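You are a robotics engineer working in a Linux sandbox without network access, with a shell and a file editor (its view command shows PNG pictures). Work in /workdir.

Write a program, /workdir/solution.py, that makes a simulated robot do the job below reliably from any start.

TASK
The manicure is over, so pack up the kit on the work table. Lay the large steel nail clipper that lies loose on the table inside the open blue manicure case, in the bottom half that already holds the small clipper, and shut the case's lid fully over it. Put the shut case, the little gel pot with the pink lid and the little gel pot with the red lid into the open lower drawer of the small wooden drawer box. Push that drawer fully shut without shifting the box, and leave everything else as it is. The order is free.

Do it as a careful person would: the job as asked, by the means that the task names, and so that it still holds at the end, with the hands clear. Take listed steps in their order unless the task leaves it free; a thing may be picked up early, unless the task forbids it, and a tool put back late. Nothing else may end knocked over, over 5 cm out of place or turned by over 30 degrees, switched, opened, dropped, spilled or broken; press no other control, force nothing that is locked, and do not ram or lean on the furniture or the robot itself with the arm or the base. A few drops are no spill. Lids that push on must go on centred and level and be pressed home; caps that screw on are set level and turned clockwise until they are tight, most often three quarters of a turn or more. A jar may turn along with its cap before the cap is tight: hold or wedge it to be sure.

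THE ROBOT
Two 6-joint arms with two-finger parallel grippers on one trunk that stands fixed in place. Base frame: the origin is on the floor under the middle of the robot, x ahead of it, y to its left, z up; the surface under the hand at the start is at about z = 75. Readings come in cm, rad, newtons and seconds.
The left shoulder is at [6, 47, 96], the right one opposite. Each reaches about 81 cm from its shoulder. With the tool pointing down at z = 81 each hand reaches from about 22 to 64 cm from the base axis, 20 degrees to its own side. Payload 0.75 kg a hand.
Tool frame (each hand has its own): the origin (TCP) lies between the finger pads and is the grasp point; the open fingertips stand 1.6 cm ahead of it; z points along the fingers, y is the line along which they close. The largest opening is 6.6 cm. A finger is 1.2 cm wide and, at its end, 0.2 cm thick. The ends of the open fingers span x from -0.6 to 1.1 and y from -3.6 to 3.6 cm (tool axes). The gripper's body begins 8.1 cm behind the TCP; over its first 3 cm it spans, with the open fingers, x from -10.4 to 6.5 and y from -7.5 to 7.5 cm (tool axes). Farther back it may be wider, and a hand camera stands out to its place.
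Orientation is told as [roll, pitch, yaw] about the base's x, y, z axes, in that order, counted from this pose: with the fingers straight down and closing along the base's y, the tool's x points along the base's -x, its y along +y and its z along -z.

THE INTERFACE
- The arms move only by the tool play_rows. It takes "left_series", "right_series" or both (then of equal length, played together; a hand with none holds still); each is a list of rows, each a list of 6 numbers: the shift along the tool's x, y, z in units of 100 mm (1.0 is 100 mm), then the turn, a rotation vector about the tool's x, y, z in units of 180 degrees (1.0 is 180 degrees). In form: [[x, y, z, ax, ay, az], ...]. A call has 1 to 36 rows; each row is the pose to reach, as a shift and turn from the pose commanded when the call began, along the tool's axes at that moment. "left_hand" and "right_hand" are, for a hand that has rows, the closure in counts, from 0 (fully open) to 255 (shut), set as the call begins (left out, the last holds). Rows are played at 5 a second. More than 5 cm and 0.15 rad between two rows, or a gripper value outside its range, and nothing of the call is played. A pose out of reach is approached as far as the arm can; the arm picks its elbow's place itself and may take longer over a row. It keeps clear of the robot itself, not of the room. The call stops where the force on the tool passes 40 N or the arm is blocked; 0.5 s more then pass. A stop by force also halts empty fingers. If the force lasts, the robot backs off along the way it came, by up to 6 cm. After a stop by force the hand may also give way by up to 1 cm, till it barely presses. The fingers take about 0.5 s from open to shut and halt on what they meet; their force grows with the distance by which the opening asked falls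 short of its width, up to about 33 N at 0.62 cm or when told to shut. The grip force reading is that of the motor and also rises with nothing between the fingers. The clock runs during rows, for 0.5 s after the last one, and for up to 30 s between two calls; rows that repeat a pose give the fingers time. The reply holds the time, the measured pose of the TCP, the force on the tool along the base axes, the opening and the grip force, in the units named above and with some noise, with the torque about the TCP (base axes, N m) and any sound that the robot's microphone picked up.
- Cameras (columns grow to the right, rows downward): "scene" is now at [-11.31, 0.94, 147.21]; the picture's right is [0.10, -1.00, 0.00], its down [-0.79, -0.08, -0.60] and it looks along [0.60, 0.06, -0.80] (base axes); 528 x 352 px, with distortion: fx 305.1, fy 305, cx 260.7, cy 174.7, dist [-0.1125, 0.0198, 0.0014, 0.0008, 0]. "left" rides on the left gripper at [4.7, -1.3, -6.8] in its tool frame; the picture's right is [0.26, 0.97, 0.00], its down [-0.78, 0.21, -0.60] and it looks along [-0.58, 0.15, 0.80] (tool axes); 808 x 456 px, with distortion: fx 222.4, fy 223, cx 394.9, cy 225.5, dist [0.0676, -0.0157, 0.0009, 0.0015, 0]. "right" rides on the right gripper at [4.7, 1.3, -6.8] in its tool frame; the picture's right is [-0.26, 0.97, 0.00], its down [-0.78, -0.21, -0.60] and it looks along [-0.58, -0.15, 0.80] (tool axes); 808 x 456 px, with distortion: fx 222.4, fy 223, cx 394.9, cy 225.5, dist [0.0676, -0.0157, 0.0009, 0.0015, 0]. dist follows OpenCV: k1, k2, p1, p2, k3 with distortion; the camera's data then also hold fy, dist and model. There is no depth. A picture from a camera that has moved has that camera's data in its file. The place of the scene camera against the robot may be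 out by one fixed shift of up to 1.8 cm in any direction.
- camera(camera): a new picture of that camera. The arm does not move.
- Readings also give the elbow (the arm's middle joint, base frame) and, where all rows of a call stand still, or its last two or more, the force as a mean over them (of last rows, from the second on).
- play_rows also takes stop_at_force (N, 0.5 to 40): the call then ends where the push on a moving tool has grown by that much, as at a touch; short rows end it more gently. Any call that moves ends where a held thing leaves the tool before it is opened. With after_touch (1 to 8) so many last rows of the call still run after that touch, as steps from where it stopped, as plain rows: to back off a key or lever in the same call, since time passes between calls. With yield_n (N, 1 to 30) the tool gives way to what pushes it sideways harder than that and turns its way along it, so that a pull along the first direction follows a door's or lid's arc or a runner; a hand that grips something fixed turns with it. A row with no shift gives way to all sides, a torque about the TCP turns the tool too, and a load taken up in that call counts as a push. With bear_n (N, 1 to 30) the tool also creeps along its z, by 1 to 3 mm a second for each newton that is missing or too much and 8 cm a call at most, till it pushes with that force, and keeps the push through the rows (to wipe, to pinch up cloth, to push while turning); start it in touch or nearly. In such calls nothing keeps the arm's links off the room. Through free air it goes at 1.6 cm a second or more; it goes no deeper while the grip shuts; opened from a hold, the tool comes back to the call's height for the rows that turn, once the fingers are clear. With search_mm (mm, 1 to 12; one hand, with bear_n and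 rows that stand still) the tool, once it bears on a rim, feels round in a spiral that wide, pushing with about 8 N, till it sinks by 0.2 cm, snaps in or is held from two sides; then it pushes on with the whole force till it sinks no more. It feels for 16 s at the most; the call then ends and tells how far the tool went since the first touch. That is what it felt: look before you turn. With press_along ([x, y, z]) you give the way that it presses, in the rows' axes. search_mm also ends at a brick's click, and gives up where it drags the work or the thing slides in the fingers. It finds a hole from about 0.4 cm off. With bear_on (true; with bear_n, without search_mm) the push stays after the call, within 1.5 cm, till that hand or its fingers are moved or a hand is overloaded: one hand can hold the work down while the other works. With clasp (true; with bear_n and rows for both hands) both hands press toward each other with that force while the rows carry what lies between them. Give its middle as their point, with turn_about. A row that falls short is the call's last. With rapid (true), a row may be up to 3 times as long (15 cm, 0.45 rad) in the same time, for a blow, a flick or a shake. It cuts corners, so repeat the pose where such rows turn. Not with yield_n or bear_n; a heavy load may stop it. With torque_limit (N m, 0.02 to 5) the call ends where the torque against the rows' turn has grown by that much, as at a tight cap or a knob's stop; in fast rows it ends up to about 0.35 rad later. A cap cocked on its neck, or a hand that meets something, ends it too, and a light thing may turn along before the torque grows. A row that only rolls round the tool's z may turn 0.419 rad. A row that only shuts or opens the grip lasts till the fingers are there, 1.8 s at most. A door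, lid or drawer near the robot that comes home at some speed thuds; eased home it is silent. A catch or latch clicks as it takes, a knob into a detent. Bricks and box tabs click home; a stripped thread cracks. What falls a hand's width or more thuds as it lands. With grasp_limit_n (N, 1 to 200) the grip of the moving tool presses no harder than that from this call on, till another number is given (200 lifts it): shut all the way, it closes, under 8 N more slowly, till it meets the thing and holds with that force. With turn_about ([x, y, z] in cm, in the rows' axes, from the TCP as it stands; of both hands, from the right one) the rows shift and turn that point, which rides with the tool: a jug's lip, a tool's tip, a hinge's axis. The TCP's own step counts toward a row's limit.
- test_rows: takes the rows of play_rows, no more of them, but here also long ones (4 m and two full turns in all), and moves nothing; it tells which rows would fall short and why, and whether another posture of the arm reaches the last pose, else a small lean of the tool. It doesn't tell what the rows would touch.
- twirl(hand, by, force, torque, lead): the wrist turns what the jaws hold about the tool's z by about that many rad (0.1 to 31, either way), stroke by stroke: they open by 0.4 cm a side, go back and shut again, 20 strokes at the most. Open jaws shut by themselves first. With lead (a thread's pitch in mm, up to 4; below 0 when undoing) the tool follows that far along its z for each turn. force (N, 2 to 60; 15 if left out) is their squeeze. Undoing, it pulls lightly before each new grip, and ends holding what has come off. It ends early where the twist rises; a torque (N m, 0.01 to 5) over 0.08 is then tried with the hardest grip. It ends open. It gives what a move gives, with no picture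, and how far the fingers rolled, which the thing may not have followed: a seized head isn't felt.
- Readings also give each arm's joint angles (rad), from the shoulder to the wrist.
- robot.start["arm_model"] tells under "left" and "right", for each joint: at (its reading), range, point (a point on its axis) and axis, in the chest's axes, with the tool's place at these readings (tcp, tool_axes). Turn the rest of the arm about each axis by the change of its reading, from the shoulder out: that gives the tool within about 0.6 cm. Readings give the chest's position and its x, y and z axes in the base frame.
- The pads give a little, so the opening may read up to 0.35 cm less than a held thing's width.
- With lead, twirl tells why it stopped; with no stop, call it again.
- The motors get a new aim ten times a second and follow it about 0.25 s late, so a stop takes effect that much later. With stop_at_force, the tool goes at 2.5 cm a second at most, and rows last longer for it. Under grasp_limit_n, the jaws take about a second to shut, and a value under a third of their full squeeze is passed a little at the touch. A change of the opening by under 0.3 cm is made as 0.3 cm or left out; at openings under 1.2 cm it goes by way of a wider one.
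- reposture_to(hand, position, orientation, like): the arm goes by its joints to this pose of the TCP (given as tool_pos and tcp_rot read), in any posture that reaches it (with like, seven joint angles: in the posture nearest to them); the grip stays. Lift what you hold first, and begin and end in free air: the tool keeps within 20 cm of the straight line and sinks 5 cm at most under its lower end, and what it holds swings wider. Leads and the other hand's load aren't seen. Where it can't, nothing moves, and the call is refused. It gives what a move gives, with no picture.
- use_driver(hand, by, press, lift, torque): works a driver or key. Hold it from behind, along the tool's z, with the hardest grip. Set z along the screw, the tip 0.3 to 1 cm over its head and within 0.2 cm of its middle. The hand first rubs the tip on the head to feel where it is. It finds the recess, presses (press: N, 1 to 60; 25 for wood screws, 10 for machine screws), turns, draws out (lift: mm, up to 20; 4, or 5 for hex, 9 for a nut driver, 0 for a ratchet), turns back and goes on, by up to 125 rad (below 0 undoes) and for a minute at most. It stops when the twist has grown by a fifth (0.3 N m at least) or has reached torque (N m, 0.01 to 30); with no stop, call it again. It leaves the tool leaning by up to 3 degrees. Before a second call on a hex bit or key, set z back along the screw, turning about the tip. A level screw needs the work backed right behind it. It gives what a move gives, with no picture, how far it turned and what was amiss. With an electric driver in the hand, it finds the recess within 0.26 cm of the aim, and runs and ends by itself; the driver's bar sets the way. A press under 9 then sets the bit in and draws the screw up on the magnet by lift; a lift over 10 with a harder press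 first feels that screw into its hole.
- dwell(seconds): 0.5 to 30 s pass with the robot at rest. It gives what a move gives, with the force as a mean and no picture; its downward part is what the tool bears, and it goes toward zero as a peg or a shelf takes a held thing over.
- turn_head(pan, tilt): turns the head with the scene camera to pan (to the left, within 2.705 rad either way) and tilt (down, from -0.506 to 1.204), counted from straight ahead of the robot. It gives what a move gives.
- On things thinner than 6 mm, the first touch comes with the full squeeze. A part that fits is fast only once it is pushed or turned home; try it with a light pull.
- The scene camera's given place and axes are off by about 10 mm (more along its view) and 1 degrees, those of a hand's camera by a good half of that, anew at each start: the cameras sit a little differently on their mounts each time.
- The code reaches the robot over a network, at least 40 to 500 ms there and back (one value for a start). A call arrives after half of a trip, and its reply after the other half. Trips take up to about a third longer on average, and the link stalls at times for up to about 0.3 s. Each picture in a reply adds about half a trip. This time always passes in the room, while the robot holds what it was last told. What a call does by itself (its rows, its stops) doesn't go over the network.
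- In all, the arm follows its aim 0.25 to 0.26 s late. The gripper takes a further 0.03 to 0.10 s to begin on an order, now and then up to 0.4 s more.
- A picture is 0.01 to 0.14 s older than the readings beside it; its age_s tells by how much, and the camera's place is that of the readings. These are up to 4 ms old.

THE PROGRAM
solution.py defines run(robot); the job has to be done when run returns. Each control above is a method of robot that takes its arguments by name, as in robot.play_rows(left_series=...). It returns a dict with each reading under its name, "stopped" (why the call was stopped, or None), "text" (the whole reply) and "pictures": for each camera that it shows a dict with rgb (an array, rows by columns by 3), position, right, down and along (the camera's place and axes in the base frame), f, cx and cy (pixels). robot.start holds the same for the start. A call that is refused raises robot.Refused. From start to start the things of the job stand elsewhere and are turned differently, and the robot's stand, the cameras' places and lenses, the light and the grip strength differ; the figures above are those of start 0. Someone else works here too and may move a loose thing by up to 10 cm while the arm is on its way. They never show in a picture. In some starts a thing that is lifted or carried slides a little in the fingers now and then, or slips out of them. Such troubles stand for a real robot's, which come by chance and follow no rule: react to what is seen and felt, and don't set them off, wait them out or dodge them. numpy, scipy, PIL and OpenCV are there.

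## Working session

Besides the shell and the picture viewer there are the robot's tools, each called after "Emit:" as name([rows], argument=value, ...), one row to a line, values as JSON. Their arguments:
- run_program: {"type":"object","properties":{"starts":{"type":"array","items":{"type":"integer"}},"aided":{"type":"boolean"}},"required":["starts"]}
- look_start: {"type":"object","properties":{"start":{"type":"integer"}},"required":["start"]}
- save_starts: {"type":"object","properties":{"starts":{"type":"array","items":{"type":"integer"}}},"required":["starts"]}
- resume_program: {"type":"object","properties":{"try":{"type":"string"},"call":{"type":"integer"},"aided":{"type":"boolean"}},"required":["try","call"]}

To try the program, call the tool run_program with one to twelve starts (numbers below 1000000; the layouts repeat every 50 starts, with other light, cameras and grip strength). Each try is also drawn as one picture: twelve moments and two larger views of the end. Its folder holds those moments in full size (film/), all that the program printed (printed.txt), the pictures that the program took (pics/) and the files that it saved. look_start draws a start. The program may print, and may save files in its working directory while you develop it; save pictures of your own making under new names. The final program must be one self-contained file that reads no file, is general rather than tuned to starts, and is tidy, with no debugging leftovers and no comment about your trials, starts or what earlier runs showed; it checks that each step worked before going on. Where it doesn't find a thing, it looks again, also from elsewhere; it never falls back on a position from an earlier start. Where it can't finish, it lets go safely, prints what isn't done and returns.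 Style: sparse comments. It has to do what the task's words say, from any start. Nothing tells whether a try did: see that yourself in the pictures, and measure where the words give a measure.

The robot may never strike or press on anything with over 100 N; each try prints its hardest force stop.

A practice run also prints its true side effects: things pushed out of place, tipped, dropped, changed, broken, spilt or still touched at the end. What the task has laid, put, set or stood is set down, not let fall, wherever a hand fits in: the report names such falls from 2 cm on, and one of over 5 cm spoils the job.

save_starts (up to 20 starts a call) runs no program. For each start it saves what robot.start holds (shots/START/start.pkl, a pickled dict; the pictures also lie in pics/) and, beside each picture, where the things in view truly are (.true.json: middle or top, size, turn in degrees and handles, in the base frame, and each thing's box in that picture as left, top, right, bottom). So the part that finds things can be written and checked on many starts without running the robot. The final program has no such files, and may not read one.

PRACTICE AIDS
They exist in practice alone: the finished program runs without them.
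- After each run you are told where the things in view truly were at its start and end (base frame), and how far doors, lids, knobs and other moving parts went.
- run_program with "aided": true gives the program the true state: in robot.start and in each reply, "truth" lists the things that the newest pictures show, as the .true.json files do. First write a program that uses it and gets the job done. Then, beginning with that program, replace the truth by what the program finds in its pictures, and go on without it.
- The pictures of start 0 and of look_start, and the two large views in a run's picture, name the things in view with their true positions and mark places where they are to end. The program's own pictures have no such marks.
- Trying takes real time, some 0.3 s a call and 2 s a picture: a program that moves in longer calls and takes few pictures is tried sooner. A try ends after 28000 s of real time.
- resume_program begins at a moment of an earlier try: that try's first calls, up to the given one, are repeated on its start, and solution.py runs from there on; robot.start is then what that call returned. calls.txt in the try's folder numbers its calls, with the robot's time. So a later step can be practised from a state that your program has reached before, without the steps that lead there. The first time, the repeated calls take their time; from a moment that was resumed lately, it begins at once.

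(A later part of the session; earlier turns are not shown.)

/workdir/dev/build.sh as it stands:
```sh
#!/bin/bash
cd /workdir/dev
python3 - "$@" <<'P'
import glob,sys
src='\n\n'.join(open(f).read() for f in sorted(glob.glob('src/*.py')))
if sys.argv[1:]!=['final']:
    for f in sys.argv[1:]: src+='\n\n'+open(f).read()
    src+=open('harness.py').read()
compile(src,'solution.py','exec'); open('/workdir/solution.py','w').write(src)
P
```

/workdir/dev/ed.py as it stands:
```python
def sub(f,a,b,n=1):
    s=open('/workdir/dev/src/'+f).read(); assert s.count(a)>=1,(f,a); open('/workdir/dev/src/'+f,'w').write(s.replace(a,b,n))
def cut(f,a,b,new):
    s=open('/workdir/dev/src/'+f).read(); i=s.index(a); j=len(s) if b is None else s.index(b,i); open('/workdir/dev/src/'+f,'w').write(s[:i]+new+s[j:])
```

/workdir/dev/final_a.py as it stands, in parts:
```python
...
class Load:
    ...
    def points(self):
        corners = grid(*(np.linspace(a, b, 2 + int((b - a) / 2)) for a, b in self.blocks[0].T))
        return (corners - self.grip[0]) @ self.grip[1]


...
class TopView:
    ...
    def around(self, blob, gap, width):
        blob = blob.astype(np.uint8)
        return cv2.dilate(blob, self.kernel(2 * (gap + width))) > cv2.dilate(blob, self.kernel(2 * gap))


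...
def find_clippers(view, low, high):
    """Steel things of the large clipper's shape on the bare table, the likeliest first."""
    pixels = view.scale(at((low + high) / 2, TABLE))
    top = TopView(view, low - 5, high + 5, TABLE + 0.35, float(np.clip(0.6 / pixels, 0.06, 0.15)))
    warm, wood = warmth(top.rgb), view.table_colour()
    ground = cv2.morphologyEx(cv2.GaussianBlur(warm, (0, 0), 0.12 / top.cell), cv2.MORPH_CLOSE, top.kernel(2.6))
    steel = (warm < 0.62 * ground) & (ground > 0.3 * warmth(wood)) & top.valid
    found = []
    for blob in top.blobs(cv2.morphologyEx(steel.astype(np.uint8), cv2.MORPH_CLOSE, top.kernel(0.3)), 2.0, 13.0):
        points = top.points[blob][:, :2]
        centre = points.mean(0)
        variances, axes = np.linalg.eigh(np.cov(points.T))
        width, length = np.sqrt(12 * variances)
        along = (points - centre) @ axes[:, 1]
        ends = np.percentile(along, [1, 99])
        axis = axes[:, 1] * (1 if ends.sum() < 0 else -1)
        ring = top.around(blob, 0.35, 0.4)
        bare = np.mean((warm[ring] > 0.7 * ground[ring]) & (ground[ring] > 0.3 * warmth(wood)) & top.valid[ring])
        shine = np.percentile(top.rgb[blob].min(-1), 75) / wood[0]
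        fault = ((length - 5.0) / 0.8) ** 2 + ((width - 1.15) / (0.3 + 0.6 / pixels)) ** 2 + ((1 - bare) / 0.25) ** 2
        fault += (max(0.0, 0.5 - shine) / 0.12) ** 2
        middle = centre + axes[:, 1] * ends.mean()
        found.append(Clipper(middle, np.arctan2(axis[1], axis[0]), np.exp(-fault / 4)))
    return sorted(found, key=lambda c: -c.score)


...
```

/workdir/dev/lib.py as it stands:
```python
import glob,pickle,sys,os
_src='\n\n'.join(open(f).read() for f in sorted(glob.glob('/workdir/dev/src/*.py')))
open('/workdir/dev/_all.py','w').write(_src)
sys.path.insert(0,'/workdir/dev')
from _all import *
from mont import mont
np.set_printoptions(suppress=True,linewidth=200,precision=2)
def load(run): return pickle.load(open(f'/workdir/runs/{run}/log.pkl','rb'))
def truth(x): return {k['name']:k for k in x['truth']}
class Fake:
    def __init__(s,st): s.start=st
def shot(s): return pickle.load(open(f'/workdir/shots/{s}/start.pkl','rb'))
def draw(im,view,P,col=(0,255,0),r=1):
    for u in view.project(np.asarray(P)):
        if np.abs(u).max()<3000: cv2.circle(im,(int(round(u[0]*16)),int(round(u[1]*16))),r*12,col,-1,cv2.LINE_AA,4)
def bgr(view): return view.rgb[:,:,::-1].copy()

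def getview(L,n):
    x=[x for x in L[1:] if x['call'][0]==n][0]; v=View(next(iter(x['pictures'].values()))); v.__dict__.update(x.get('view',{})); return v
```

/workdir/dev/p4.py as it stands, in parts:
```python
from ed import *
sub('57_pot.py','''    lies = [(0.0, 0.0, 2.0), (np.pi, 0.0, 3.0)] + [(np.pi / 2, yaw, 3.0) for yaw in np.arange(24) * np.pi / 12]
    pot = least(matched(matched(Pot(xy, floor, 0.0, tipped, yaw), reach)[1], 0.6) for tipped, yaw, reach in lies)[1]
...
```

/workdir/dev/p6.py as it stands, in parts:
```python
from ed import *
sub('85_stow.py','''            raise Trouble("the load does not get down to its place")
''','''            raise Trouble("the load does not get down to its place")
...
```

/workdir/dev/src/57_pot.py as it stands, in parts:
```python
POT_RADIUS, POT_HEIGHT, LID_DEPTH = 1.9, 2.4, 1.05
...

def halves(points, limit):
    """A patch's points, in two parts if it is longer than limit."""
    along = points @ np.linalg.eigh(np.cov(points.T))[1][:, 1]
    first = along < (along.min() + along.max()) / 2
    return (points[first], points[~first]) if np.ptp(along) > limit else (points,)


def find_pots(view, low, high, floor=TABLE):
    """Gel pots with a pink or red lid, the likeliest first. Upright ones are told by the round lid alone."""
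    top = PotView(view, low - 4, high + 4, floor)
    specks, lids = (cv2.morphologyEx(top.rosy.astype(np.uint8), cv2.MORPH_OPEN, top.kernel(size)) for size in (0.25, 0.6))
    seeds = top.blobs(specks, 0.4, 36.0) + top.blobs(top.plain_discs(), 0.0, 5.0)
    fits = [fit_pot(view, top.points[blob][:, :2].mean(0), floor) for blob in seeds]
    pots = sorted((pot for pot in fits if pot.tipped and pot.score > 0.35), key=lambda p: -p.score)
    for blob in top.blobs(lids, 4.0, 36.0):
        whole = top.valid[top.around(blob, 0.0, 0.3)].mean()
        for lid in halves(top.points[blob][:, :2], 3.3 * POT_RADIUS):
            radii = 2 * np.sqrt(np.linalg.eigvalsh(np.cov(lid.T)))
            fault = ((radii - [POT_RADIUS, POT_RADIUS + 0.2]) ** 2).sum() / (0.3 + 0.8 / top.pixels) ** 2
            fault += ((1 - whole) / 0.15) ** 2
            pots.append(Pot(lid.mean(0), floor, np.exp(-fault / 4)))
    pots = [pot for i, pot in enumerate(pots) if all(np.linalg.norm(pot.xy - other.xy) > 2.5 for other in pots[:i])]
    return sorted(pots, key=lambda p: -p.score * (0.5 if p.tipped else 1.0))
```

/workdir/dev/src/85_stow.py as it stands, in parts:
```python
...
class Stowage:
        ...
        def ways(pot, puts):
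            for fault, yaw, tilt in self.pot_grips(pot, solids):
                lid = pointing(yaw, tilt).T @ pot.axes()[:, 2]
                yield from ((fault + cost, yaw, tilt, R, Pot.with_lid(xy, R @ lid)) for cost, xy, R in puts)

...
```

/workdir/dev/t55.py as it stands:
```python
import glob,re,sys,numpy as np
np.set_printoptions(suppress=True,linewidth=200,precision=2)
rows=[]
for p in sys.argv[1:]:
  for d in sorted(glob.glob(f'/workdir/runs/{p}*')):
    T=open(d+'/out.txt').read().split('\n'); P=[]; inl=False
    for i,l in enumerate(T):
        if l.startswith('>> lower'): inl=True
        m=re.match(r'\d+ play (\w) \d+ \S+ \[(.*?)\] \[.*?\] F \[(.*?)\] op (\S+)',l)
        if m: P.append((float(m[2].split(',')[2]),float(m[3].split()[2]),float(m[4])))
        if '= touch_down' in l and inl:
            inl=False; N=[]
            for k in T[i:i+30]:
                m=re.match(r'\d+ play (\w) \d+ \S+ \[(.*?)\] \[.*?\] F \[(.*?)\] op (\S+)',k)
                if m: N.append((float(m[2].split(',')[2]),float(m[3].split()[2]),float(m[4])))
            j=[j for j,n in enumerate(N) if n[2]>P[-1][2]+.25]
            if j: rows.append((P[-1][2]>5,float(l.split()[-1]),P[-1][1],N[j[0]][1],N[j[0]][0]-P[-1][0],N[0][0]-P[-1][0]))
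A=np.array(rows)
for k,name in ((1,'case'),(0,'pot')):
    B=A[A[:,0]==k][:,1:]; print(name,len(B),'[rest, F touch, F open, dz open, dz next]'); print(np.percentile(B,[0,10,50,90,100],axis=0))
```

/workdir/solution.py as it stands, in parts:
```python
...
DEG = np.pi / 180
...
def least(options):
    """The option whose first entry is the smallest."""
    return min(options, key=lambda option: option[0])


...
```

Emit:
run_program(starts=[70047,5028,5017,70036,3003,3019], aided=true)

```text
start 70047: the program ran to its end; ended at 339 s after 201 calls; force stops 0; side effects: none; picture: runs/046_start70047/film.png
truly, at the start (base frame, cm): large nail clipper middle [29.3, -32.6, 75.1], turned -58.0 degrees; manicure case middle [51.5, -21.6, 75.7], turned 28.0 degrees; blue manicure case lid middle [49.5, -17.9, 79.1], turned to 92.3 degrees (shut 0.0, open 180.0); inside of the drawer box lower drawer top [44.8, 10.0, 76.6], turned -90.0 degrees; pink gel pot middle [37.0, 32.0, 76.0], turned -90.0 degrees; red gel pot middle [27.0, 30.0, 76.0], turned -90.0 degrees; drawer box lower drawer middle [44.5, 10.0, 77.8], slid to 14.0 (shut 0.0, open 14.5); red gel pot lid middle [27.0, 30.0, 76.9], turned -90.0 degrees; drawer box upper drawer middle [58.5, 10.0, 84.4], slid to 0.0 (shut 0.0, open 14.5); blue set large nail clipper lever middle [29.6, -33.1, 75.4], turned to -0.0 degrees (shut 0.0, open 174.0); pink gel pot lid middle [37.0, 32.0, 76.9], turned -90.0 degrees; blue set large nail clipper jaw middle [29.6, -33.0, 75.3], turned to -0.0 degrees (shut 0.0, open 2.0); blue set large clipper elastic middle [50.8, -23.5, 75.6], slid to -0.0 (shut 0.0, open 0.6); small drawer box middle [61.0, 10.0, 82.1], turned -90.0 degrees; lid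 middle [54.5, 32.5, 79.8], turned -70.0 degrees; silver ring middle [47.1, 33.1, 75.2], turned -90.0 degrees
truly, at the end (base frame, cm): drawer box lower drawer middle [58.5, 10.0, 77.8], slid to 0.0 (shut 0.0, open 14.5); gold ring middle [46.0, 35.7, 75.2], turned -90.0 degrees; silver ring middle [47.1, 33.1, 75.2], turned -90.0 degrees; gel brush middle [47.3, -50.0, 75.4], turned -86.0 degrees; lid middle [54.5, 32.5, 79.8], turned -70.0 degrees; soak bowl middle [52.5, 46.5, 78.4], turned -90.0 degrees; dial middle [56.0, -50.0, 79.8], turned to 0.0 degrees (shut 0.0, open 355.0); body butter jar middle [54.5, 32.5, 77.5], turned -70.0 degrees; blue gel pot lid middle [56.5, -39.9, 76.9], turned -76.0 degrees; kitchen timer middle [56.0, -50.0, 76.7], turned -90.0 degrees; blue gel pot middle [56.5, -39.9, 76.0], turned -76.0 degrees; practice nail on a white stand middle [40.0, -68.0, 76.6], turned -90.0 degrees; night light switch middle [33.6, -75.0, 81.4], turned to -10.0 degrees (shut -10.0, open 10.0); brush pot middle [59.5, -58.5, 79.9], turned -90.0 degrees; kettle switch middle [63.8, -46.7, 78.8], turned to 0.0 degrees (shut 0.0, open 14.0); night light middle [33.2, -75.0, 77.3], turned -90.0 degrees
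truly, parts that move: blue manicure case lid turns from 0 (shut) to 180 (open) degrees: 92.3 at the start, -0 to 92.3 on the way, 1 at the end; drawer box lower drawer slides from 0 (shut) to 145 (open) mm: 140 at the start, -0 to 140 on the way, 0 at the end; drawer box upper drawer slides from 0 (shut) to 145 (open) mm: 0 at the start, 0 to 0 on the way, 0 at the end; blue set large nail clipper lever turns from 0 (shut) to 174 (open) degrees: -0 at the start, -0 to -0 on the way, -0 at the end; blue set large nail clipper jaw turns from 0 (shut) to 2 (open) degrees: -0 at the start, -0 to -0 on the way, -0 at the end; blue set large clipper elastic slides from 0 (shut) to 6 (open) mm: -0 at the start, -0 to 2.1 on the way, 2 at the end; blue set ear pick elastic slides from 0 (shut) to 6 (open) mm: -0 at the start, -0 to -0 on the way, -0 at the end; blue set tweezers elastic slides from 0 (shut) to 6 (open) mm: -0 at the start, -0 to -0 on the way, -0 at the end
Trying again: the right arm was stopped: stopped in row 8 (right hand): the held thing left the tool; the commanded pose is now the measured one.

start 5028: the program ran to its end; ended at 301 s after 148 calls; force stops 0; side effects: none; picture: runs/046_start5028/film.png
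truly, at the start (base frame, cm): large nail clipper middle [37.9, -31.9, 75.1], turned 69.0 degrees; manicure case middle [35.6, 0.4, 75.7], turned 127.0 degrees; blue manicure case lid middle [32.3, -2.1, 79.1], turned to 92.3 degrees (shut 0.0, open 180.0); inside of the drawer box lower drawer top [39.8, 20.0, 76.6], turned -90.0 degrees; pink gel pot middle [32.0, 42.0, 76.0], turned -90.0 degrees; drawer box lower drawer middle [39.5, 20.0, 77.8], slid to 14.0 (shut 0.0, open 14.5); lid middle [49.5, 42.5, 79.8], turned -70.0 degrees; pink gel pot lid middle [32.0, 42.0, 76.9], turned -90.0 degrees; silver ring middle [42.1, 43.1, 75.2], turned -90.0 degrees; gold ring middle [41.0, 45.7, 75.2], turned -90.0 degrees; body butter jar middle [49.5, 42.5, 77.5], turned -70.0 degrees; soak bowl middle [47.5, 56.5, 78.4], turned -90.0 degrees; red gel pot lid middle [22.0, 40.0, 76.9], turned -90.0 degrees; bath thermometer middle [56.5, 49.5, 75.6], turned -90.0 degrees; drawer box upper drawer middle [53.5, 20.0, 84.4], slid to 0.0 (shut 0.0, open 14.5); blue set small nail clipper lever middle [35.1, -1.2, 75.8], turned to -0.0 degrees (shut 0.0, open 174.0)
truly, at the end (base frame, cm): drawer box lower drawer middle [53.5, 20.0, 77.8], slid to 0.01 (shut 0.0, open 14.5); gel brush middle [42.3, -40.1, 75.4], turned -86.0 degrees; silver ring middle [42.1, 43.1, 75.2], turned -90.0 degrees; gold ring middle [41.0, 45.7, 75.2], turned -90.0 degrees; lid middle [49.5, 42.5, 79.8], turned -70.0 degrees; dial middle [51.0, -40.0, 79.8], turned to 0.0 degrees (shut 0.0, open 355.0); practice nail on a white stand middle [35.0, -58.0, 76.6], turned -90.0 degrees; night light switch middle [28.6, -65.0, 81.4], turned to -10.0 degrees (shut -10.0, open 10.0); body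 butter jar middle [49.5, 42.5, 77.5], turned -70.0 degrees; kitchen timer middle [51.0, -40.0, 76.7], turned -90.0 degrees; night light middle [28.2, -65.0, 77.3], turned -90.0 degrees; trinket dish middle [46.0, -56.5, 76.2], turned -90.0 degrees; practice nail on a black stand middle [35.0, -63.0, 76.6], turned -90.0 degrees; lid middle [46.0, -70.0, 96.0], turned -90.0 degrees; brush pot middle [54.5, -48.5, 79.9], turned -90.0 degrees; blue gel pot lid middle [51.5, -29.9, 76.9], turned -76.0 degrees
truly, parts that move: blue manicure case lid turns from 0 (shut) to 180 (open) degrees: 92.3 at the start, -0 to 93 on the way, 1 at the end; drawer box lower drawer slides from 0 (shut) to 145 (open) mm: 140 at the start, 0.1 to 140 on the way, 0.1 at the end; drawer box upper drawer slides from 0 (shut) to 145 (open) mm: 0 at the start, 0 to 0 on the way, 0 at the end; blue set small nail clipper lever turns from 0 (shut) to 174 (open) degrees: -0 at the start, -0 to -0 on the way, -0 at the end; blue set small nail clipper jaw turns from 0 (shut) to 2 (open) degrees: -0 at the start, -0 to -0 on the way, -0 at the end; blue set small clipper elastic slides from 0 (shut) to 6 (open) mm: 2.4 at the start, 2.4 to 2.4 on the way, 2.4 at the end; blue set spare elastic slides from 0 (shut) to 6 (open) mm: -0 at the start, -0 to -0 on the way, -0 at the end; blue set ear pick elastic slides from 0 (shut) to 6 (open) mm: -0 at the start, -0 to -0 on the way, -0 at the end

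start 5017: the program ran to its end; ended at 298 s after 172 calls; force stops 0; side effects: none; picture: runs/046_start5017/film.png
truly, at the start (base frame, cm): large nail clipper middle [30.5, -42.1, 75.1], turned -39.0 degrees; manicure case middle [30.8, -18.1, 75.7], turned 164.0 degrees; blue manicure case lid middle [29.6, -22.1, 79.1], turned to 92.3 degrees (shut 0.0, open 180.0); inside of the drawer box lower drawer top [39.8, 15.0, 76.6], turned -90.0 degrees; pink gel pot middle [32.0, 37.0, 76.0], turned -90.0 degrees; drawer box lower drawer middle [39.5, 15.0, 77.8], slid to 14.0 (shut 0.0, open 14.5); drawer box upper drawer middle [53.5, 15.0, 84.4], slid to 0.0 (shut 0.0, open 14.5); blue set ear pick elastic middle [29.8, -22.0, 79.9], slid to -0.0 (shut 0.0, open 0.6); blue set tweezers elastic middle [29.9, -21.9, 78.8], slid to -0.0 (shut 0.0, open 0.6); blue set file elastic middle [29.9, -21.8, 77.5], slid to -0.0 (shut 0.0, open 0.6); small drawer box middle [56.0, 15.0, 82.1], turned -90.0 degrees; blue case clasp button middle [31.6, -15.0, 76.2], slid to -0.0 (shut 0.0, open 0.2); blue set large clipper elastic middle [32.5, -17.2, 75.6], slid to -0.0 (shut 0.0, open 0.6); blue set small nail clipper lever middle [31.4, -19.6, 75.8], turned to -0.0 degrees (shut 0.0, open 174.0); blue set small clipper elastic middle [31.8, -19.8, 75.7], slid to 0.24 (shut 0.0, open 0.6); blue set spare elastic middle [32.1, -18.5, 75.5], slid to -0.0 (shut 0.0, open 0.6)
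truly, at the end (base frame, cm): drawer box lower drawer middle [53.5, 15.0, 77.8], slid to 0.03 (shut 0.0, open 14.5); gold ring middle [41.0, 40.7, 75.2], turned -90.0 degrees; silver ring middle [42.1, 38.1, 75.2], turned -90.0 degrees; gel brush middle [42.3, -45.1, 75.4], turned -86.0 degrees; lid middle [49.5, 37.5, 79.8], turned -70.0 degrees; dial middle [51.0, -45.0, 79.8], turned to 0.0 degrees (shut 0.0, open 355.0); body butter jar middle [49.5, 37.5, 77.5], turned -70.0 degrees; soak bowl middle [47.5, 51.5, 78.4], turned -90.0 degrees; kitchen timer middle [51.0, -45.0, 76.7], turned -90.0 degrees; blue gel pot lid middle [51.5, -34.9, 76.9], turned -76.0 degrees; practice nail on a white stand middle [35.0, -63.0, 76.6], turned -90.0 degrees; blue gel pot middle [51.5, -34.9, 76.0], turned -76.0 degrees; night light switch middle [28.6, -70.0, 81.4], turned to -10.0 degrees (shut -10.0, open 10.0); brush pot middle [54.5, -53.5, 79.9], turned -90.0 degrees; trinket dish middle [46.0, -61.5, 76.2], turned -90.0 degrees; night light middle [28.2, -70.0, 77.3], turned -90.0 degrees
truly, parts that move: blue manicure case lid turns from 0 (shut) to 180 (open) degrees: 92.3 at the start, -0 to 93.9 on the way, 1 at the end; drawer box lower drawer slides from 0 (shut) to 145 (open) mm: 140 at the start, 0.3 to 140 on the way, 0.3 at the end; drawer box upper drawer slides from 0 (shut) to 145 (open) mm: 0 at the start, 0 to 0 on the way, 0 at the end; blue set ear pick elastic slides from 0 (shut) to 6 (open) mm: -0 at the start, -0 to -0 on the way, -0 at the end; blue set tweezers elastic slides from 0 (shut) to 6 (open) mm: -0 at the start, -0 to -0 on the way, -0 at the end; blue set file elastic slides from 0 (shut) to 6 (open) mm: -0 at the start, -0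 to -0 on the way, -0 at the end; blue case clasp button slides from 0 (shut) to 2 (open) mm: -0 at the start, -0 to -0 on the way, -0 at the end; blue set large clipper elastic slides from 0 (shut) to 6 (open) mm: -0 at the start, -0 to 2 on the way, 1.5 at the end

start 70036: the program ran to its end; ended at 346 s after 177 calls; force stops 0; side effects: none; picture: runs/046_start70036/film.png
truly, at the start (base frame, cm): large nail clipper middle [41.7, -43.0, 75.1], turned 99.0 degrees; manicure case middle [46.8, -16.7, 75.7], turned -9.0 degrees; blue manicure case lid middle [47.5, -12.6, 79.1], turned to 92.3 degrees (shut 0.0, open 180.0); inside of the drawer box lower drawer top [44.8, 15.0, 76.6], turned -90.0 degrees; pink gel pot middle [37.0, 37.0, 76.0], turned -90.0 degrees; red gel pot middle [27.0, 35.0, 76.0], turned -90.0 degrees; drawer box lower drawer middle [44.5, 15.0, 77.8], slid to 14.0 (shut 0.0, open 14.5); blue set ear pick elastic middle [47.2, -12.7, 79.9], slid to -0.0 (shut 0.0, open 0.6); blue set tweezers elastic middle [47.2, -12.8, 78.8], slid to -0.0 (shut 0.0, open 0.6); blue set file elastic middle [47.2, -12.9, 77.5], slid to -0.0 (shut 0.0, open 0.6); blue set large clipper elastic middle [45.1, -17.8, 75.6], slid to -0.0 (shut 0.0, open 0.6); blue case clasp button middle [46.3, -19.8, 76.2], slid to -0.0 (shut 0.0, open 0.2); blue set small clipper elastic middle [45.6, -15.2, 75.7], slid to 0.24 (shut 0.0, open 0.6); blue set spare elastic middle [45.4, -16.5, 75.5], slid to -0.0 (shut 0.0, open 0.6); blue set small nail clipper lever middle [46.0, -15.2, 75.8], turned to -0.0 degrees (shut 0.0, open 174.0); blue set small nail clipper jaw middle [45.9, -15.2, 75.7], turned to -0.0 degrees (shut 0.0,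 open 2.0)
truly, at the end (base frame, cm): drawer box lower drawer middle [58.4, 15.0, 77.8], slid to 0.04 (shut 0.0, open 14.5); gold ring middle [46.0, 40.7, 75.2], turned -90.0 degrees; gel brush middle [47.3, -45.1, 75.4], turned -86.0 degrees; silver ring middle [47.1, 38.1, 75.2], turned -90.0 degrees; lid middle [54.5, 37.5, 79.8], turned -70.0 degrees; dial middle [56.0, -45.0, 79.8], turned to 0.0 degrees (shut 0.0, open 355.0); practice nail on a white stand middle [40.0, -63.0, 76.6], turned -90.0 degrees; night light switch middle [33.6, -70.0, 81.4], turned to -10.0 degrees (shut -10.0, open 10.0); body butter jar middle [54.5, 37.5, 77.5], turned -70.0 degrees; kitchen timer middle [56.0, -45.0, 76.7], turned -90.0 degrees; soak bowl middle [52.5, 51.5, 78.4], turned -90.0 degrees; blue gel pot lid middle [56.5, -34.9, 76.9], turned -76.0 degrees; night light middle [33.2, -70.0, 77.3], turned -90.0 degrees; blue gel pot middle [56.5, -34.9, 76.0], turned -76.0 degrees; practice nail on a black stand middle [40.0, -68.0, 76.6], turned -90.0 degrees; trinket dish middle [51.0, -61.5, 76.2], turned -90.0 degrees
truly, parts that move: blue manicure case lid turns from 0 (shut) to 180 (open) degrees: 92.3 at the start, 0.2 to 93.1 on the way, 1 at the end; drawer box lower drawer slides from 0 (shut) to 145 (open) mm: 140 at the start, 0.4 to 140 on the way, 0.4 at the end; blue set ear pick elastic slides from 0 (shut) to 6 (open) mm: -0 at the start, -0 to -0 on the way, -0 at the end; blue set tweezers elastic slides from 0 (shut) to 6 (open) mm: -0 at the start, -0 to -0 on the way, -0 at the end; blue set file elastic slides from 0 (shut) to 6 (open) mm: -0 at the start, -0 to -0 on the way, -0 at the end; blue set large clipper elastic slides from 0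 (shut) to 6 (open) mm: -0 at the start, -0 to 2 on the way, 1.3 at the end; blue case clasp button slides from 0 (shut) to 2 (open) mm: -0 at the start, -0 to -0 on the way, -0 at the end; blue set small clipper elastic slides from 0 (shut) to 6 (open) mm: 2.4 at the start, 2.4 to 2.4 on the way, 2.4 at the end

start 3003: the program ran to its end; ended at 271 s after 180 calls; force stops 0; side effects: none; picture: runs/046_start3003/film.png
truly, at the start (base frame, cm): large nail clipper middle [33.3, -29.8, 75.1], turned 129.0 degrees; manicure case middle [45.6, -18.0, 75.7], turned 50.0 degrees; blue manicure case lid middle [42.4, -15.3, 79.1], turned to 92.3 degrees (shut 0.0, open 180.0); inside of the drawer box lower drawer top [49.8, 10.0, 76.6], turned -90.0 degrees; pink gel pot middle [42.0, 32.0, 76.0], turned -90.0 degrees; red gel pot middle [32.0, 30.0, 76.0], turned -90.0 degrees; drawer box lower drawer middle [49.5, 10.0, 77.8], slid to 14.0 (shut 0.0, open 14.5); red gel pot lid middle [32.0, 30.0, 76.9], turned -90.0 degrees; pink gel pot lid middle [42.0, 32.0, 76.9], turned -90.0 degrees; blue set spare elastic middle [44.6, -19.1, 75.5], slid to -0.0 (shut 0.0, open 0.6); blue set large clipper elastic middle [45.7, -20.0, 75.6], slid to -0.0 (shut 0.0, open 0.6); blue set large nail clipper lever middle [32.9, -29.3, 75.4], turned to -0.0 degrees (shut 0.0, open 174.0); blue case clasp button middle [48.0, -20.1, 76.2], slid to -0.0 (shut 0.0, open 0.2); blue set large nail clipper jaw middle [33.0, -29.4, 75.3], turned to -0.0 degrees (shut 0.0, open 2.0); drawer box upper drawer middle [63.5, 10.0, 84.4], slid to 0.0 (shut 0.0, open 14.5); silver ring middle [52.1, 33.1, 75.2], turned -90.0 degrees
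truly, at the end (base frame, cm): drawer box lower drawer middle [63.5, 10.0, 77.8], slid to 0.0 (shut 0.0, open 14.5); gold ring middle [51.0, 35.7, 75.2], turned -90.0 degrees; gel brush middle [52.3, -50.1, 75.4], turned -86.0 degrees; silver ring middle [52.1, 33.1, 75.2], turned -90.0 degrees; lid middle [59.5, 32.5, 79.8], turned -70.0 degrees; soak bowl middle [57.5, 46.5, 78.4], turned -90.0 degrees; dial middle [61.0, -50.0, 79.8], turned to 0.0 degrees (shut 0.0, open 355.0); practice nail on a white stand middle [45.0, -68.0, 76.6], turned -90.0 degrees; night light switch middle [38.5, -75.0, 81.4], turned to -10.0 degrees (shut -10.0, open 10.0); body butter jar middle [59.5, 32.5, 77.5], turned -70.0 degrees; blue gel pot lid middle [61.5, -39.9, 76.9], turned -76.0 degrees; kitchen timer middle [61.0, -50.0, 76.7], turned -90.0 degrees; blue gel pot middle [61.5, -39.9, 76.0], turned -76.0 degrees; night light middle [38.2, -75.0, 77.3], turned -90.0 degrees; practice nail on a black stand middle [45.0, -73.0, 76.6], turned -90.0 degrees; trinket dish middle [56.0, -66.5, 76.2], turned -90.0 degrees
truly, parts that move: blue manicure case lid turns from 0 (shut) to 180 (open) degrees: 92.3 at the start, -0 to 93.6 on the way, 1 at the end; drawer box lower drawer slides from 0 (shut) to 145 (open) mm: 140 at the start, -0 to 140 on the way, 0 at the end; blue set spare elastic slides from 0 (shut) to 6 (open) mm: -0 at the start, -0 to -0 on the way, -0 at the end; blue set large clipper elastic slides from 0 (shut) to 6 (open) mm: -0 at the start, -0 to 2.1 on the way, 2 at the end; blue set large nail clipper lever turns from 0 (shut) to 174 (open) degrees: -0 at the start, -0 to -0 on the way, -0 at the end; blue case clasp button slides from 0 (shut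) to 2 (open) mm: -0 at the start, -0 to -0 on the way, -0 at the end; blue set large nail clipper jaw turns from 0 (shut) to 2 (open) degrees: -0 at the start, -0 to -0 on the way, -0 at the end; drawer box upper drawer slides from 0 (shut) to 145 (open) mm: 0 at the start, 0 to 0 on the way, 0 at the end

start 3019: the program ran to its end; ended at 295 s after 171 calls; force stops 0; side effects: none; picture: runs/046_start3019/film.png
truly, at the start (base frame, cm): large nail clipper middle [54.7, -31.4, 75.1], turned -2.0 degrees; manicure case middle [53.2, -17.4, 75.7], turned 172.0 degrees; blue manicure case lid middle [52.5, -21.5, 79.1], turned to 92.3 degrees (shut 0.0, open 180.0); inside of the drawer box lower drawer top [49.8, 10.0, 76.6], turned -90.0 degrees; pink gel pot middle [42.0, 32.0, 76.0], turned -90.0 degrees; red gel pot middle [32.0, 30.0, 76.0], turned -90.0 degrees; drawer box lower drawer middle [49.5, 10.0, 77.8], slid to 14.0 (shut 0.0, open 14.5); red gel pot lid middle [32.0, 30.0, 76.9], turned -90.0 degrees; pink gel pot lid middle [42.0, 32.0, 76.9], turned -90.0 degrees; drawer box upper drawer middle [63.5, 10.0, 84.4], slid to 0.0 (shut 0.0, open 14.5); blue set ear pick elastic middle [52.8, -21.4, 79.9], slid to -0.0 (shut 0.0, open 0.6); silver ring middle [52.1, 33.1, 75.2], turned -90.0 degrees; blue set tweezers elastic middle [52.8, -21.3, 78.8], slid to -0.0 (shut 0.0, open 0.6); lid middle [59.5, 32.5, 79.8], turned -70.0 degrees; small drawer box middle [66.0, 10.0, 82.1], turned -90.0 degrees; blue set file elastic middle [52.8, -21.2, 77.5], slid to -0.0 (shut 0.0, open 0.6)
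truly, at the end (base frame, cm): drawer box lower drawer middle [63.5, 10.0, 77.8], slid to 0.02 (shut 0.0, open 14.5); gold ring middle [51.0, 35.7, 75.2], turned -90.0 degrees; gel brush middle [52.3, -50.1, 75.4], turned -86.0 degrees; silver ring middle [52.1, 33.1, 75.2], turned -90.0 degrees; lid middle [59.5, 32.5, 79.8], turned -70.0 degrees; soak bowl middle [57.5, 46.5, 78.4], turned -90.0 degrees; dial middle [61.0, -50.0, 79.8], turned to 0.0 degrees (shut 0.0, open 355.0); practice nail on a white stand middle [45.0, -68.0, 76.6], turned -90.0 degrees; night light switch middle [38.5, -75.0, 81.4], turned to -10.0 degrees (shut -10.0, open 10.0); blue gel pot lid middle [61.5, -39.9, 76.9], turned -76.0 degrees; body butter jar middle [59.5, 32.5, 77.5], turned -70.0 degrees; kitchen timer middle [61.0, -50.0, 76.7], turned -90.0 degrees; blue gel pot middle [61.5, -39.9, 76.0], turned -76.0 degrees; night light middle [38.2, -75.0, 77.3], turned -90.0 degrees; practice nail on a black stand middle [45.0, -73.0, 76.6], turned -90.0 degrees; trinket dish middle [56.0, -66.5, 76.2], turned -90.0 degrees
truly, parts that move: blue manicure case lid turns from 0 (shut) to 180 (open) degrees: 92.3 at the start, -0 to 95.2 on the way, 1 at the end; drawer box lower drawer slides from 0 (shut) to 145 (open) mm: 140 at the start, 0.2 to 140 on the way, 0.2 at the end; drawer box upper drawer slides from 0 (shut) to 145 (open) mm: 0 at the start, 0 to 0 on the way, 0 at the end; blue set ear pick elastic slides from 0 (shut) to 6 (open) mm: -0 at the start, -0 to -0 on the way, -0 at the end; blue set tweezers elastic slides from 0 (shut) to 6 (open) mm: -0 at the start, -0 to -0 on the way, -0 at the end; blue set file elastic slides from 0 (shut) to 6 (open) mm: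 -0 at the start, -0 to -0 on the way, -0 at the end; blue case clasp button slides from 0 (shut) to 2 (open) mm: -0 at the start, -0 to -0 on the way, -0 at the end; blue set small nail clipper lever turns from 0 (shut) to 174 (open) degrees: -0 at the start, -0 to -0 on the way, -0 at the end
```

```bash
cd /workdir/dev; python3 t55.py 046; python3 rep.py 046 | cut -c1-260 | head -40; grep -n -B16 -A22 "left the tool" ../runs/046_start70047/out.txt | head -70 | cut -c1-200
```

```text
case 11 [rest, F touch, F open, dz open, dz next]
[[-0.25  6.    0.   -0.31 -0.1 ]
 [-0.01  8.    0.   -0.26 -0.03]
 [ 0.14 10.    3.   -0.05  0.  ]
 [ 0.37 13.    4.    0.02  0.01]
 [ 0.75 13.    7.    0.04  0.01]]
pot 12 [rest, F touch, F open, dz open, dz next]
[[-0.35  8.    0.   -0.34 -0.01]
 [-0.32  8.1   0.2  -0.25 -0.01]
 [-0.01 10.5   4.   -0.13  0.  ]
 [ 0.23 13.8   4.9   0.03  0.03]
 [ 0.48 14.    7.    0.04  0.04]]
046_start3003 clip@16 lid@50 press@53 hand@61 take@61 set@68 take@87 set@94 pot@107 pot@130 pot@152 front 2.78/0.77 front 0.01/0.75 letgo@179
    low: drawer@142:0.45
    end: out -0.0 box shift 0.0 0.0 manicure [-6.9 -4.4] z77.1 t0 pink [-10.2   3.9] z77.6 t0 red [-5.2  4.7] z77.6 t0 lid 1.0 clip-case [75.8 50.   8. ]
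046_start3019 clip@16 lid@47 press@50 hand@57 take@57 set@64 take@83 set@90 pot@104 pot@125 pot@146 front 2.15/0.78 front 0.04/0.79 letgo@170
    end: out 0.02 box shift 0.0 0.0 manicure [-6.8 -4.1] z77.1 t0 pink [-10.2   3.4] z77.6 t0 red [-5.1  4.8] z77.6 t0 lid 1.0 clip-case [75.7 -9.   7. ]
046_start5017 clip@16 lid@48 press@51 hand@59 take@59 set@65 take@84 set@90 pot@104 pot@126 pot@149 front 3.09/0.80 front 0.04/0.77 letgo@171
    end: out 0.03 box shift 0.0 0.0 manicure [-7.3 -4.2] z77.1 t0 pink [-10.2   4. ] z77.6 t0 red [-5.7  4.9] z77.6 t0 lid 1.0 clip-case [ 75.7 -16.    5. ]
046_start5028 clip@16 lid@45 press@48 take@60 set@66 pot@81 pot@103 pot@125 front 2.33/0.80 front 0.03/0.79 letgo@147
    end: out 0.01 box shift 0.0 0.0 manicure [-6.7 -4.3] z77.2 t1 pink [-10.4   3.8] z77.6 t0 red [-5.5  4.5] z77.6 t0 lid 1.0 clip-case [ 75.7 -54.    6. ]
046_start70036 clip@16 lid@49 press@52 hand@60 take@60 set@66 take@86 set@94 pot@108 pot@131 pot@154 front 2.75/0.77 front 0.05/0.76 letgo@176
    low: drawer@143:0.51
    end: out 0.04 box shift -0.1 0.0 manicure [-7.1 -4.4] z77.2 t1 pink [-9.9  3.9] z77.6 t0 red [-5.5  4.6] z77.6 t0 lid 1.0 clip-case [ 75.7 170.    5. ]
046_start70047 drag@16 clip@33 lid@66 press@69 hand@77 take@77 set@83 [84:stopped in row 8 (right hand): the held thing left the tool; the comma] !!the right arm was stopped: stopped in row 8 (right hand): the held thing left the tool; the commanded pose is no
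    low: clipper@31:None
    printed: Trying again: the right arm was stopped: stopped in row 8 (right hand): the held thing left the tool; the commanded pose is now the measured one.
    end: out -0.0 box shift 0.0 0.0 manicure [-6.7 -4. ] z77.1 t0 pink [-10.2   4.7] z77.6 t0 red [-5.4  5. ] z77.6 t0 lid 1.0 clip-case [75.7 26.   7. ]
150-76 play r 1 119.8 [43.83, -21.45, 87.78] [-1  1 31] F [16 10 -2] op 6.59
151-77 camera right
152-  = fit_shut_case (Case([ 43.29 -21.63] yaw 30.5 lid 0 fl 75.0 s 0.90), [0. 0. 0.])
153-  = sight_case R[ 1.16 -0.78 -0.15] Case([ 43.29 -21.63] yaw 30.5 lid 0 fl 75.0 s 0.90)
154->> hand_over . Case([ 43.29 -21.63] yaw 30.5 lid 0 fl 75.0 s 0.90) ((1.13, ([-1.9   0.05 -0.7 ], R[ 0. 20.  0.]), 3.14), (0.80, ([-1.9   0.05 -0.7 ], R[  0. -20.   0.]), 0.00), (2.30, ([-1.9   0.0
155->> take_case . R[ 1.16 -0.78 -0.15] ([-1.9   0.05 -0.7 ], R[0. 0. 0.])
156-78 play r 5 123.0 [42.04, -22.22, 82.61] [-1  1 30] F [2 1 6] op 6.59
157-79 camera right
158-  = fit_shut_case (Case([ 43.25 -21.44] yaw 30.6 lid 0 fl 75.0 s 0.89), [ 0.01 -0.   -0.01])
159-80 play r 4 124.7 [41.98, -22.07, 79.74] [-1  1 30] F [0 0 6] op 6.59
160-81 camera right
161-  = fit_shut_case (Case([ 43.27 -21.44] yaw 30.7 lid 0 fl 75.0 s 0.89), [ 0.   -0.   -0.01])
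162-82 play r 6 126.7 [42.01, -22.16, 77.04] [-1  1 31] F [1 0 5] op 6.59
163-83 play r 4 128.3 [42.04, -22.17, 76.98] [-1  1 31] F [ 6  5 10] op 5.91
164-      T icure case lid [43.4, -21.5, 76.8] 1.0
165->> set_case . R[ 1.45 -1.25 -0.17] Case([28.  0.] yaw 90.0 lid 0 fl 75.0 s 0.00) 2.50
166:84 play r 8 131.2 [42.12, -22.1, 86.03] [-1  1 31] F [4 3 1] op 0.0 stopped in row 8 (right hand): the held thing left the tool; the commanded pose is now the measured one
167-      T manicure case [41.0, -21.6, 75.5] 21.0 0
168-      T icure case lid [41.0, -21.5, 76.8] 1.0
169:!! set_case Stopped('the right arm was stopped: stopped in row 8 (right hand): the held thing left the tool; the commanded pose is now the measured one')
170:!! hand_over Stopped('the right arm was stopped: stopped in row 8 (right hand): the held thing left the tool; the commanded pose is now the measured one')
171->> let_go .
172-85 play r 3 132.5 [43.86, -20.93, 88.79] [-1  0 31] F [-14  -9  -1] op 6.59
173-86 camera right
174-  = fit_shut_case (Case([ 41.04 -21.6 ] yaw 25.3 lid 0 fl 75.0 s 0.85), [0.   0.   0.04])
175-  = sight_case R[ 1.58 -1.23 -0.13] Case([ 41.04 -21.6 ] yaw 25.3 lid 0 fl 75.0 s 0.85)
176->> hand_over . Case([ 41.04 -21.6 ] yaw 25.3 lid 0 fl 75.0 s 0.85) ((1.13, ([-1.9   0.05 -0.7 ], R[ 0. 20.  0.]), 3.14), (0.80, ([-1.9   0.05 -0.7 ], R[  0. -20.   0.]), 0.00), (2.30, ([-1.9   0.0
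177->> take_case . R[ 1.58 -1.23 -0.13] ([-1.9   0.05 -0.7 ], R[0. 0. 0.])
178-87 play r 6 136.1 [40.07, -22.2, 82.99] [-2  0 25] F [2 0 6] op 6.59
179-88 camera right
180-  = fit_shut_case (Case([ 40.87 -21.39] yaw 25.7 lid 0 fl 75.0 s 0.90), [ 0.    0.   -0.06])
181-89 play r 3 137.6 [39.57, -21.88, 79.83] [-2  1 26] F [2 0 6] op 6.59
182-90 camera right
183-  = fit_shut_case (Case([ 40.94 -21.36] yaw 25.8 lid 0 fl 75.0 s 0.89), [ 0.   -0.    0.05])
184-91 play r 6 139.6 [39.82, -21.8, 77.22] [-2  1 26] F [-10  -8   4] op 6.59
185-92 play r 4 141.2 [39.92, -21.74, 77.21] [-2  1 26] F [-11  -8   3] op 5.91
186-      T manicure case [41.1, -21.4, 75.5] 21.0 0
187-      T icure case lid [41.1, -21.4, 76.8] 1.0
188->> set_case . R[ 1.56 -1.45 -0.15] Case([28.  0.] yaw 90.0 lid 0 fl 75.0 s 0.00) 2.50
189-93 play r 8 143.5 [40.08, -21.62, 86.52] [-1  0 26] F [  0   0 -10] op 5.91
190-      T manicure case [41.2, -21.2, 84.9] 21.0 1
191-      T icure case lid [41.2, -21.2, 86.1] 1.0
192-94 play r 22 148.5 [28.26, -1.12, 79.42] [-1  3 90] F [1 3 4] op 5.91
```

```bash
cd /workdir/dev; cat > p7.py <<'E'
from ed import *
cut('57_pot.py','def halves(','def find_pots(','')
sub('57_pot.py','''        whole = top.valid[top.around(blob, 0.0, 0.3)].mean()
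        for lid in halves(top.points[blob][:, :2], 3.3 * POT_RADIUS):
''','''        points = top.points[blob][:, :2]
        along = points @ np.linalg.eigh(np.cov(points.T))[1][:, 1]
        middle = (along.min() + along.max()) / 2
        whole = top.valid[top.around(blob, 0.0, 0.3)].mean()
        for lid in (points[along < middle], points[along >= middle]) if np.ptp(along) > 3.3 * POT_RADIUS else (points,):
''')
E
python3 p7.py; ./build.sh final; diff final_a.py ../solution.py; python3 -m pyflakes ../solution.py 2>&1 | head; awk 'length>130' ../solution.py | wc -l; awk '{ if (length>m) m=length } END {print m}' ../solution.py final_a.py
```

```text
1054a1055,1058
>     @classmethod
>     def with_lid(cls, xy, lid):
>         return cls(xy, TABLE, 0.0, np.arccos(min(max(lid[2], -1), 1)), np.arctan2(lid[1], lid[0]))
> 
1117c1121
<     """The pot near xy that best explains the picture: upright, upside down or on its rim."""
---
>     """The pot that shows at xy and best explains the picture: upright, upside down or on its rim."""
1127c1131
<         cells = int(reach / top.cell)
---
>         cells, shapes = int(reach / top.cell), parts(pot)
1130c1134,1136
<                    for weight, image, part in zip((3, 1, 1.5), images, parts(pot)))
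---
>                    for weight, image, part in zip((3, 1, 1.5), images, shapes))
>         over_xy = (shapes[0] | shapes[1])[tuple(slice(n // 2 + cells, n // 2 - cells - 1, -1) for n in top.valid.shape)]
>         gain[~over_xy] -= 1e4
1387,1388c1393,1402
<     def sight_drawer(self, arm, view, radius=4.0):
<         drawer, fix = refit_drawer(view, self.room.drawer, radius)
---
>     def glimpse_drawer(self, arm):
>         """A hand with a load sees too little of the drawer to tell a slide, and only a good fit counts."""
>         view = arm.look()
>         drawer, fix = fit_drawer(view, self.room.drawer, 1.2, 0.15)
>         if drawer.score > 0.55:
>             arm.learn(view, fix)
>             self.room.place_drawer(drawer)
> 
>     def sight_drawer(self, arm, view):
>         drawer, fix = refit_drawer(view, self.room.drawer, 4.0)
1635a1650,1658
> def spread_out(options, count, spacing):
>     """The cheapest of these costs and places that do not lie close to a cheaper one."""
>     chosen = []
>     for cost, place in sorted(options, key=lambda option: option[0]):
>         if len(chosen) < count and all(np.linalg.norm(place - other) > spacing for _, other in chosen):
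>             chosen.append((cost, place))
>     return chosen
> 
> 
1780a1804
>         arm.nudge(0.4 * UP)
1795,1798c1819
<         places = []
<         for cost, p in sorted(((crowding(p), p) for p in grid(np.arange(-11, -3), np.arange(-8, 9), [0])), key=lambda o: o[0]):
<             if len(places) < 6 and all(np.linalg.norm(p - other) > 1.2 for _, other in places):
<                 places.append((cost, p))
---
>         places = spread_out(((crowding(p), p) for p in grid(np.arange(-11, -3), np.arange(-8, 9), [0])), 6, 1.2)
1850c1871,1872
<         room.travel(arm, raised(pot.held(yaw, tilt), 5.0), opening=MAX_OPENING, without=(pot,))
---
>         tip, R = raised(pot.held(yaw, tilt), 5.0)
>         room.travel(arm, (tip - excess(tilt, 20 * DEG, 0.18) * heading(yaw), R), opening=MAX_OPENING, without=(pot,))
1869c1891
<         self.search.sight_drawer(arm, arm.look(), 1.2)
---
>         self.search.glimpse_drawer(arm)
1874,1875c1896,1897
<     def plan_righting(self, pot):
<         """The hand's yaw and tilt for taking a fallen pot, and free ground and axes for setting it down nearer to upright."""
---
>     def free_ground(self, pot, solids):
>         """The best places on the table for turning a pot, each with its unfitness."""
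1877d1898
<         solids, yaws = room.solids(without=(pot,)), np.arange(12) * np.pi / 6
1881c1902
<             return excess(8.0, gap, 1.5) + arm.strain(Pot(xy).held(arm.bearing(xy), 0.0)) + 0.05 * np.linalg.norm(xy - pot.xy)
---
>             return excess(8.0, gap, 1.5) + arm.strain(Pot(xy).held(arm.bearing(xy), 0.0)) + 0.03 * np.linalg.norm(xy - pot.xy)
1884,1888c1905,1914
<         places = sorted((xy for xy in ground if not room.drawer.holds(xy)), key=unfitness)[:8]
<         puts = [least((unfitness(xy) + room.fault(arm, Pot(xy).held(yaw, tilt), 4.7, solids), xy, pointing(yaw, tilt))
<                       for xy in places for yaw in yaws) for tilt in TILTS]
<         options, grips = [], self.pot_grips(pot, solids)
<         if least(grips)[0] > 6:
---
>         return spread_out(((unfitness(xy), xy) for xy in ground if not room.drawer.holds(xy)), 10, 4.0)
> 
>     def plan_righting(self, pot):
>         """The hand's yaw and tilt for taking a fallen pot, its axes for setting it down, and the pot as it is then let go.
> 
>         One that cannot be stood up at once is laid on its rim so that the next attempt can do it.
>         """
>         room, arm = self.room, self.left
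>         solids = room.solids(without=(pot,))
>         if least(self.pot_grips(pot, solids))[0] > 6:
1890,1895c1916,1935
<         for fault, yaw, tilt in grips:
<             for cost, xy, R in puts:
<                 tipped = np.arccos(np.clip((R @ pointing(yaw, tilt).T @ pot.axes())[2, 2], -1, 1))
<                 teeters = 42 * DEG < tipped < 75 * DEG or 108 * DEG < tipped < 150 * DEG
<                 options.append((fault + cost + 3 * tipped + 6 * teeters, yaw, tilt, xy, R))
<         return least(options)[1:]
---
>         ground = self.free_ground(pot, solids)
>         puts = [[(unfitness + room.fault(arm, Pot(xy).held(yaw, tilt), 4.7, solids), xy, pointing(yaw, tilt))
>                  for unfitness, xy in ground for yaw in np.arange(12) * np.pi / 6] for tilt in TILTS]
>         easiest = [least(group) for group in puts]
> 
>         def ways(pot, puts):
>             for fault, yaw, tilt in self.pot_grips(pot, solids):
>                 lid = pointing(yaw, tilt).T @ pot.axes()[:, 2]
>                 yield from ((fault + cost, yaw, tilt, R, Pot.with_lid(xy, R @ lid)) for cost, xy, R in puts)
> 
>         def standing(pot):
>             return least((cost + 3 * way[-1].tipped + 30 * (way[-1].tipped > 42 * DEG), *way) for cost, *way in ways(pot, easiest))
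> 
>         @lru_cache(None)
>         def afterwards(x, y, twelfths):
>             return 2.0 + standing(Pot(np.array([x, y]), TABLE, 0.0, np.pi / 2, twelfths * np.pi / 6))[0]
> 
>         lying = [(cost + afterwards(*left.xy, round(left.yaw * 6 / np.pi) % 12), *way, left)
>                  for cost, *way, left in ways(pot, sum(puts, [])) if cost < 12 and abs(left.tipped - np.pi / 2) < 19 * DEG]
>         return least([standing(pot), *lying])[1:]
1899c1939
<         yaw, tilt, xy, R = self.plan_righting(pot)
---
>         yaw, tilt, R, left = self.plan_righting(pot)
1902,1903d1941
<         lid = R @ axes[2]
<         left = Pot(xy, TABLE, 0.0, np.arccos(np.clip(lid[2], -1, 1)), np.arctan2(lid[1], lid[0]))
1907c1945
<         room.pots.insert(0, Pot(xy))
---
>         room.pots.insert(0, Pot(left.xy))
python3.13: No module named pyflakes
1
131
```

```bash
cd /workdir/dev; cat > p8.py <<'E'
from ed import *
sub('85_stow.py','''            return least((cost + 3 * way[-1].tipped + 30 * (way[-1].tipped > 42 * DEG), *way) for cost, *way in ways(pot, easiest))
''','''            return least((cost + 3 * left.tipped + 30 * (left.tipped > 42 * DEG), *way, left)
                         for cost, *way, left in ways(pot, easiest))
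''')
E
python3 p8.py; python3 t51.py 038 | sed 's/, /,/g'; ./build.sh final; cp ../solution.py final_b.py; awk '{ if (length>m) m=length } END {print m}' ../solution.py; grep -n "#" ../solution.py
```

```text
038_start70047 1.1 [(107,0.1,0.9),(17,1.8,0.8)] [(80,2.5,0.0),(1,0.3,0.8)] [(30,0.2,0.5)] [(100,0.0,0.0),(17,0.2,0.8)] [(2,1.4,0.5)] [(17,0.2,0.8)]
130
17:# The robot
1172:# The crowded parts of the table, counted from the foot of the box's front; the hands keep out of them.
1559:        # Pressing on the hinge would lever the bottom half up, so the hinge is kept just off the table.
1582:        # Fingers that press on the table jam as they close, so most of the way is closed just above it.
```

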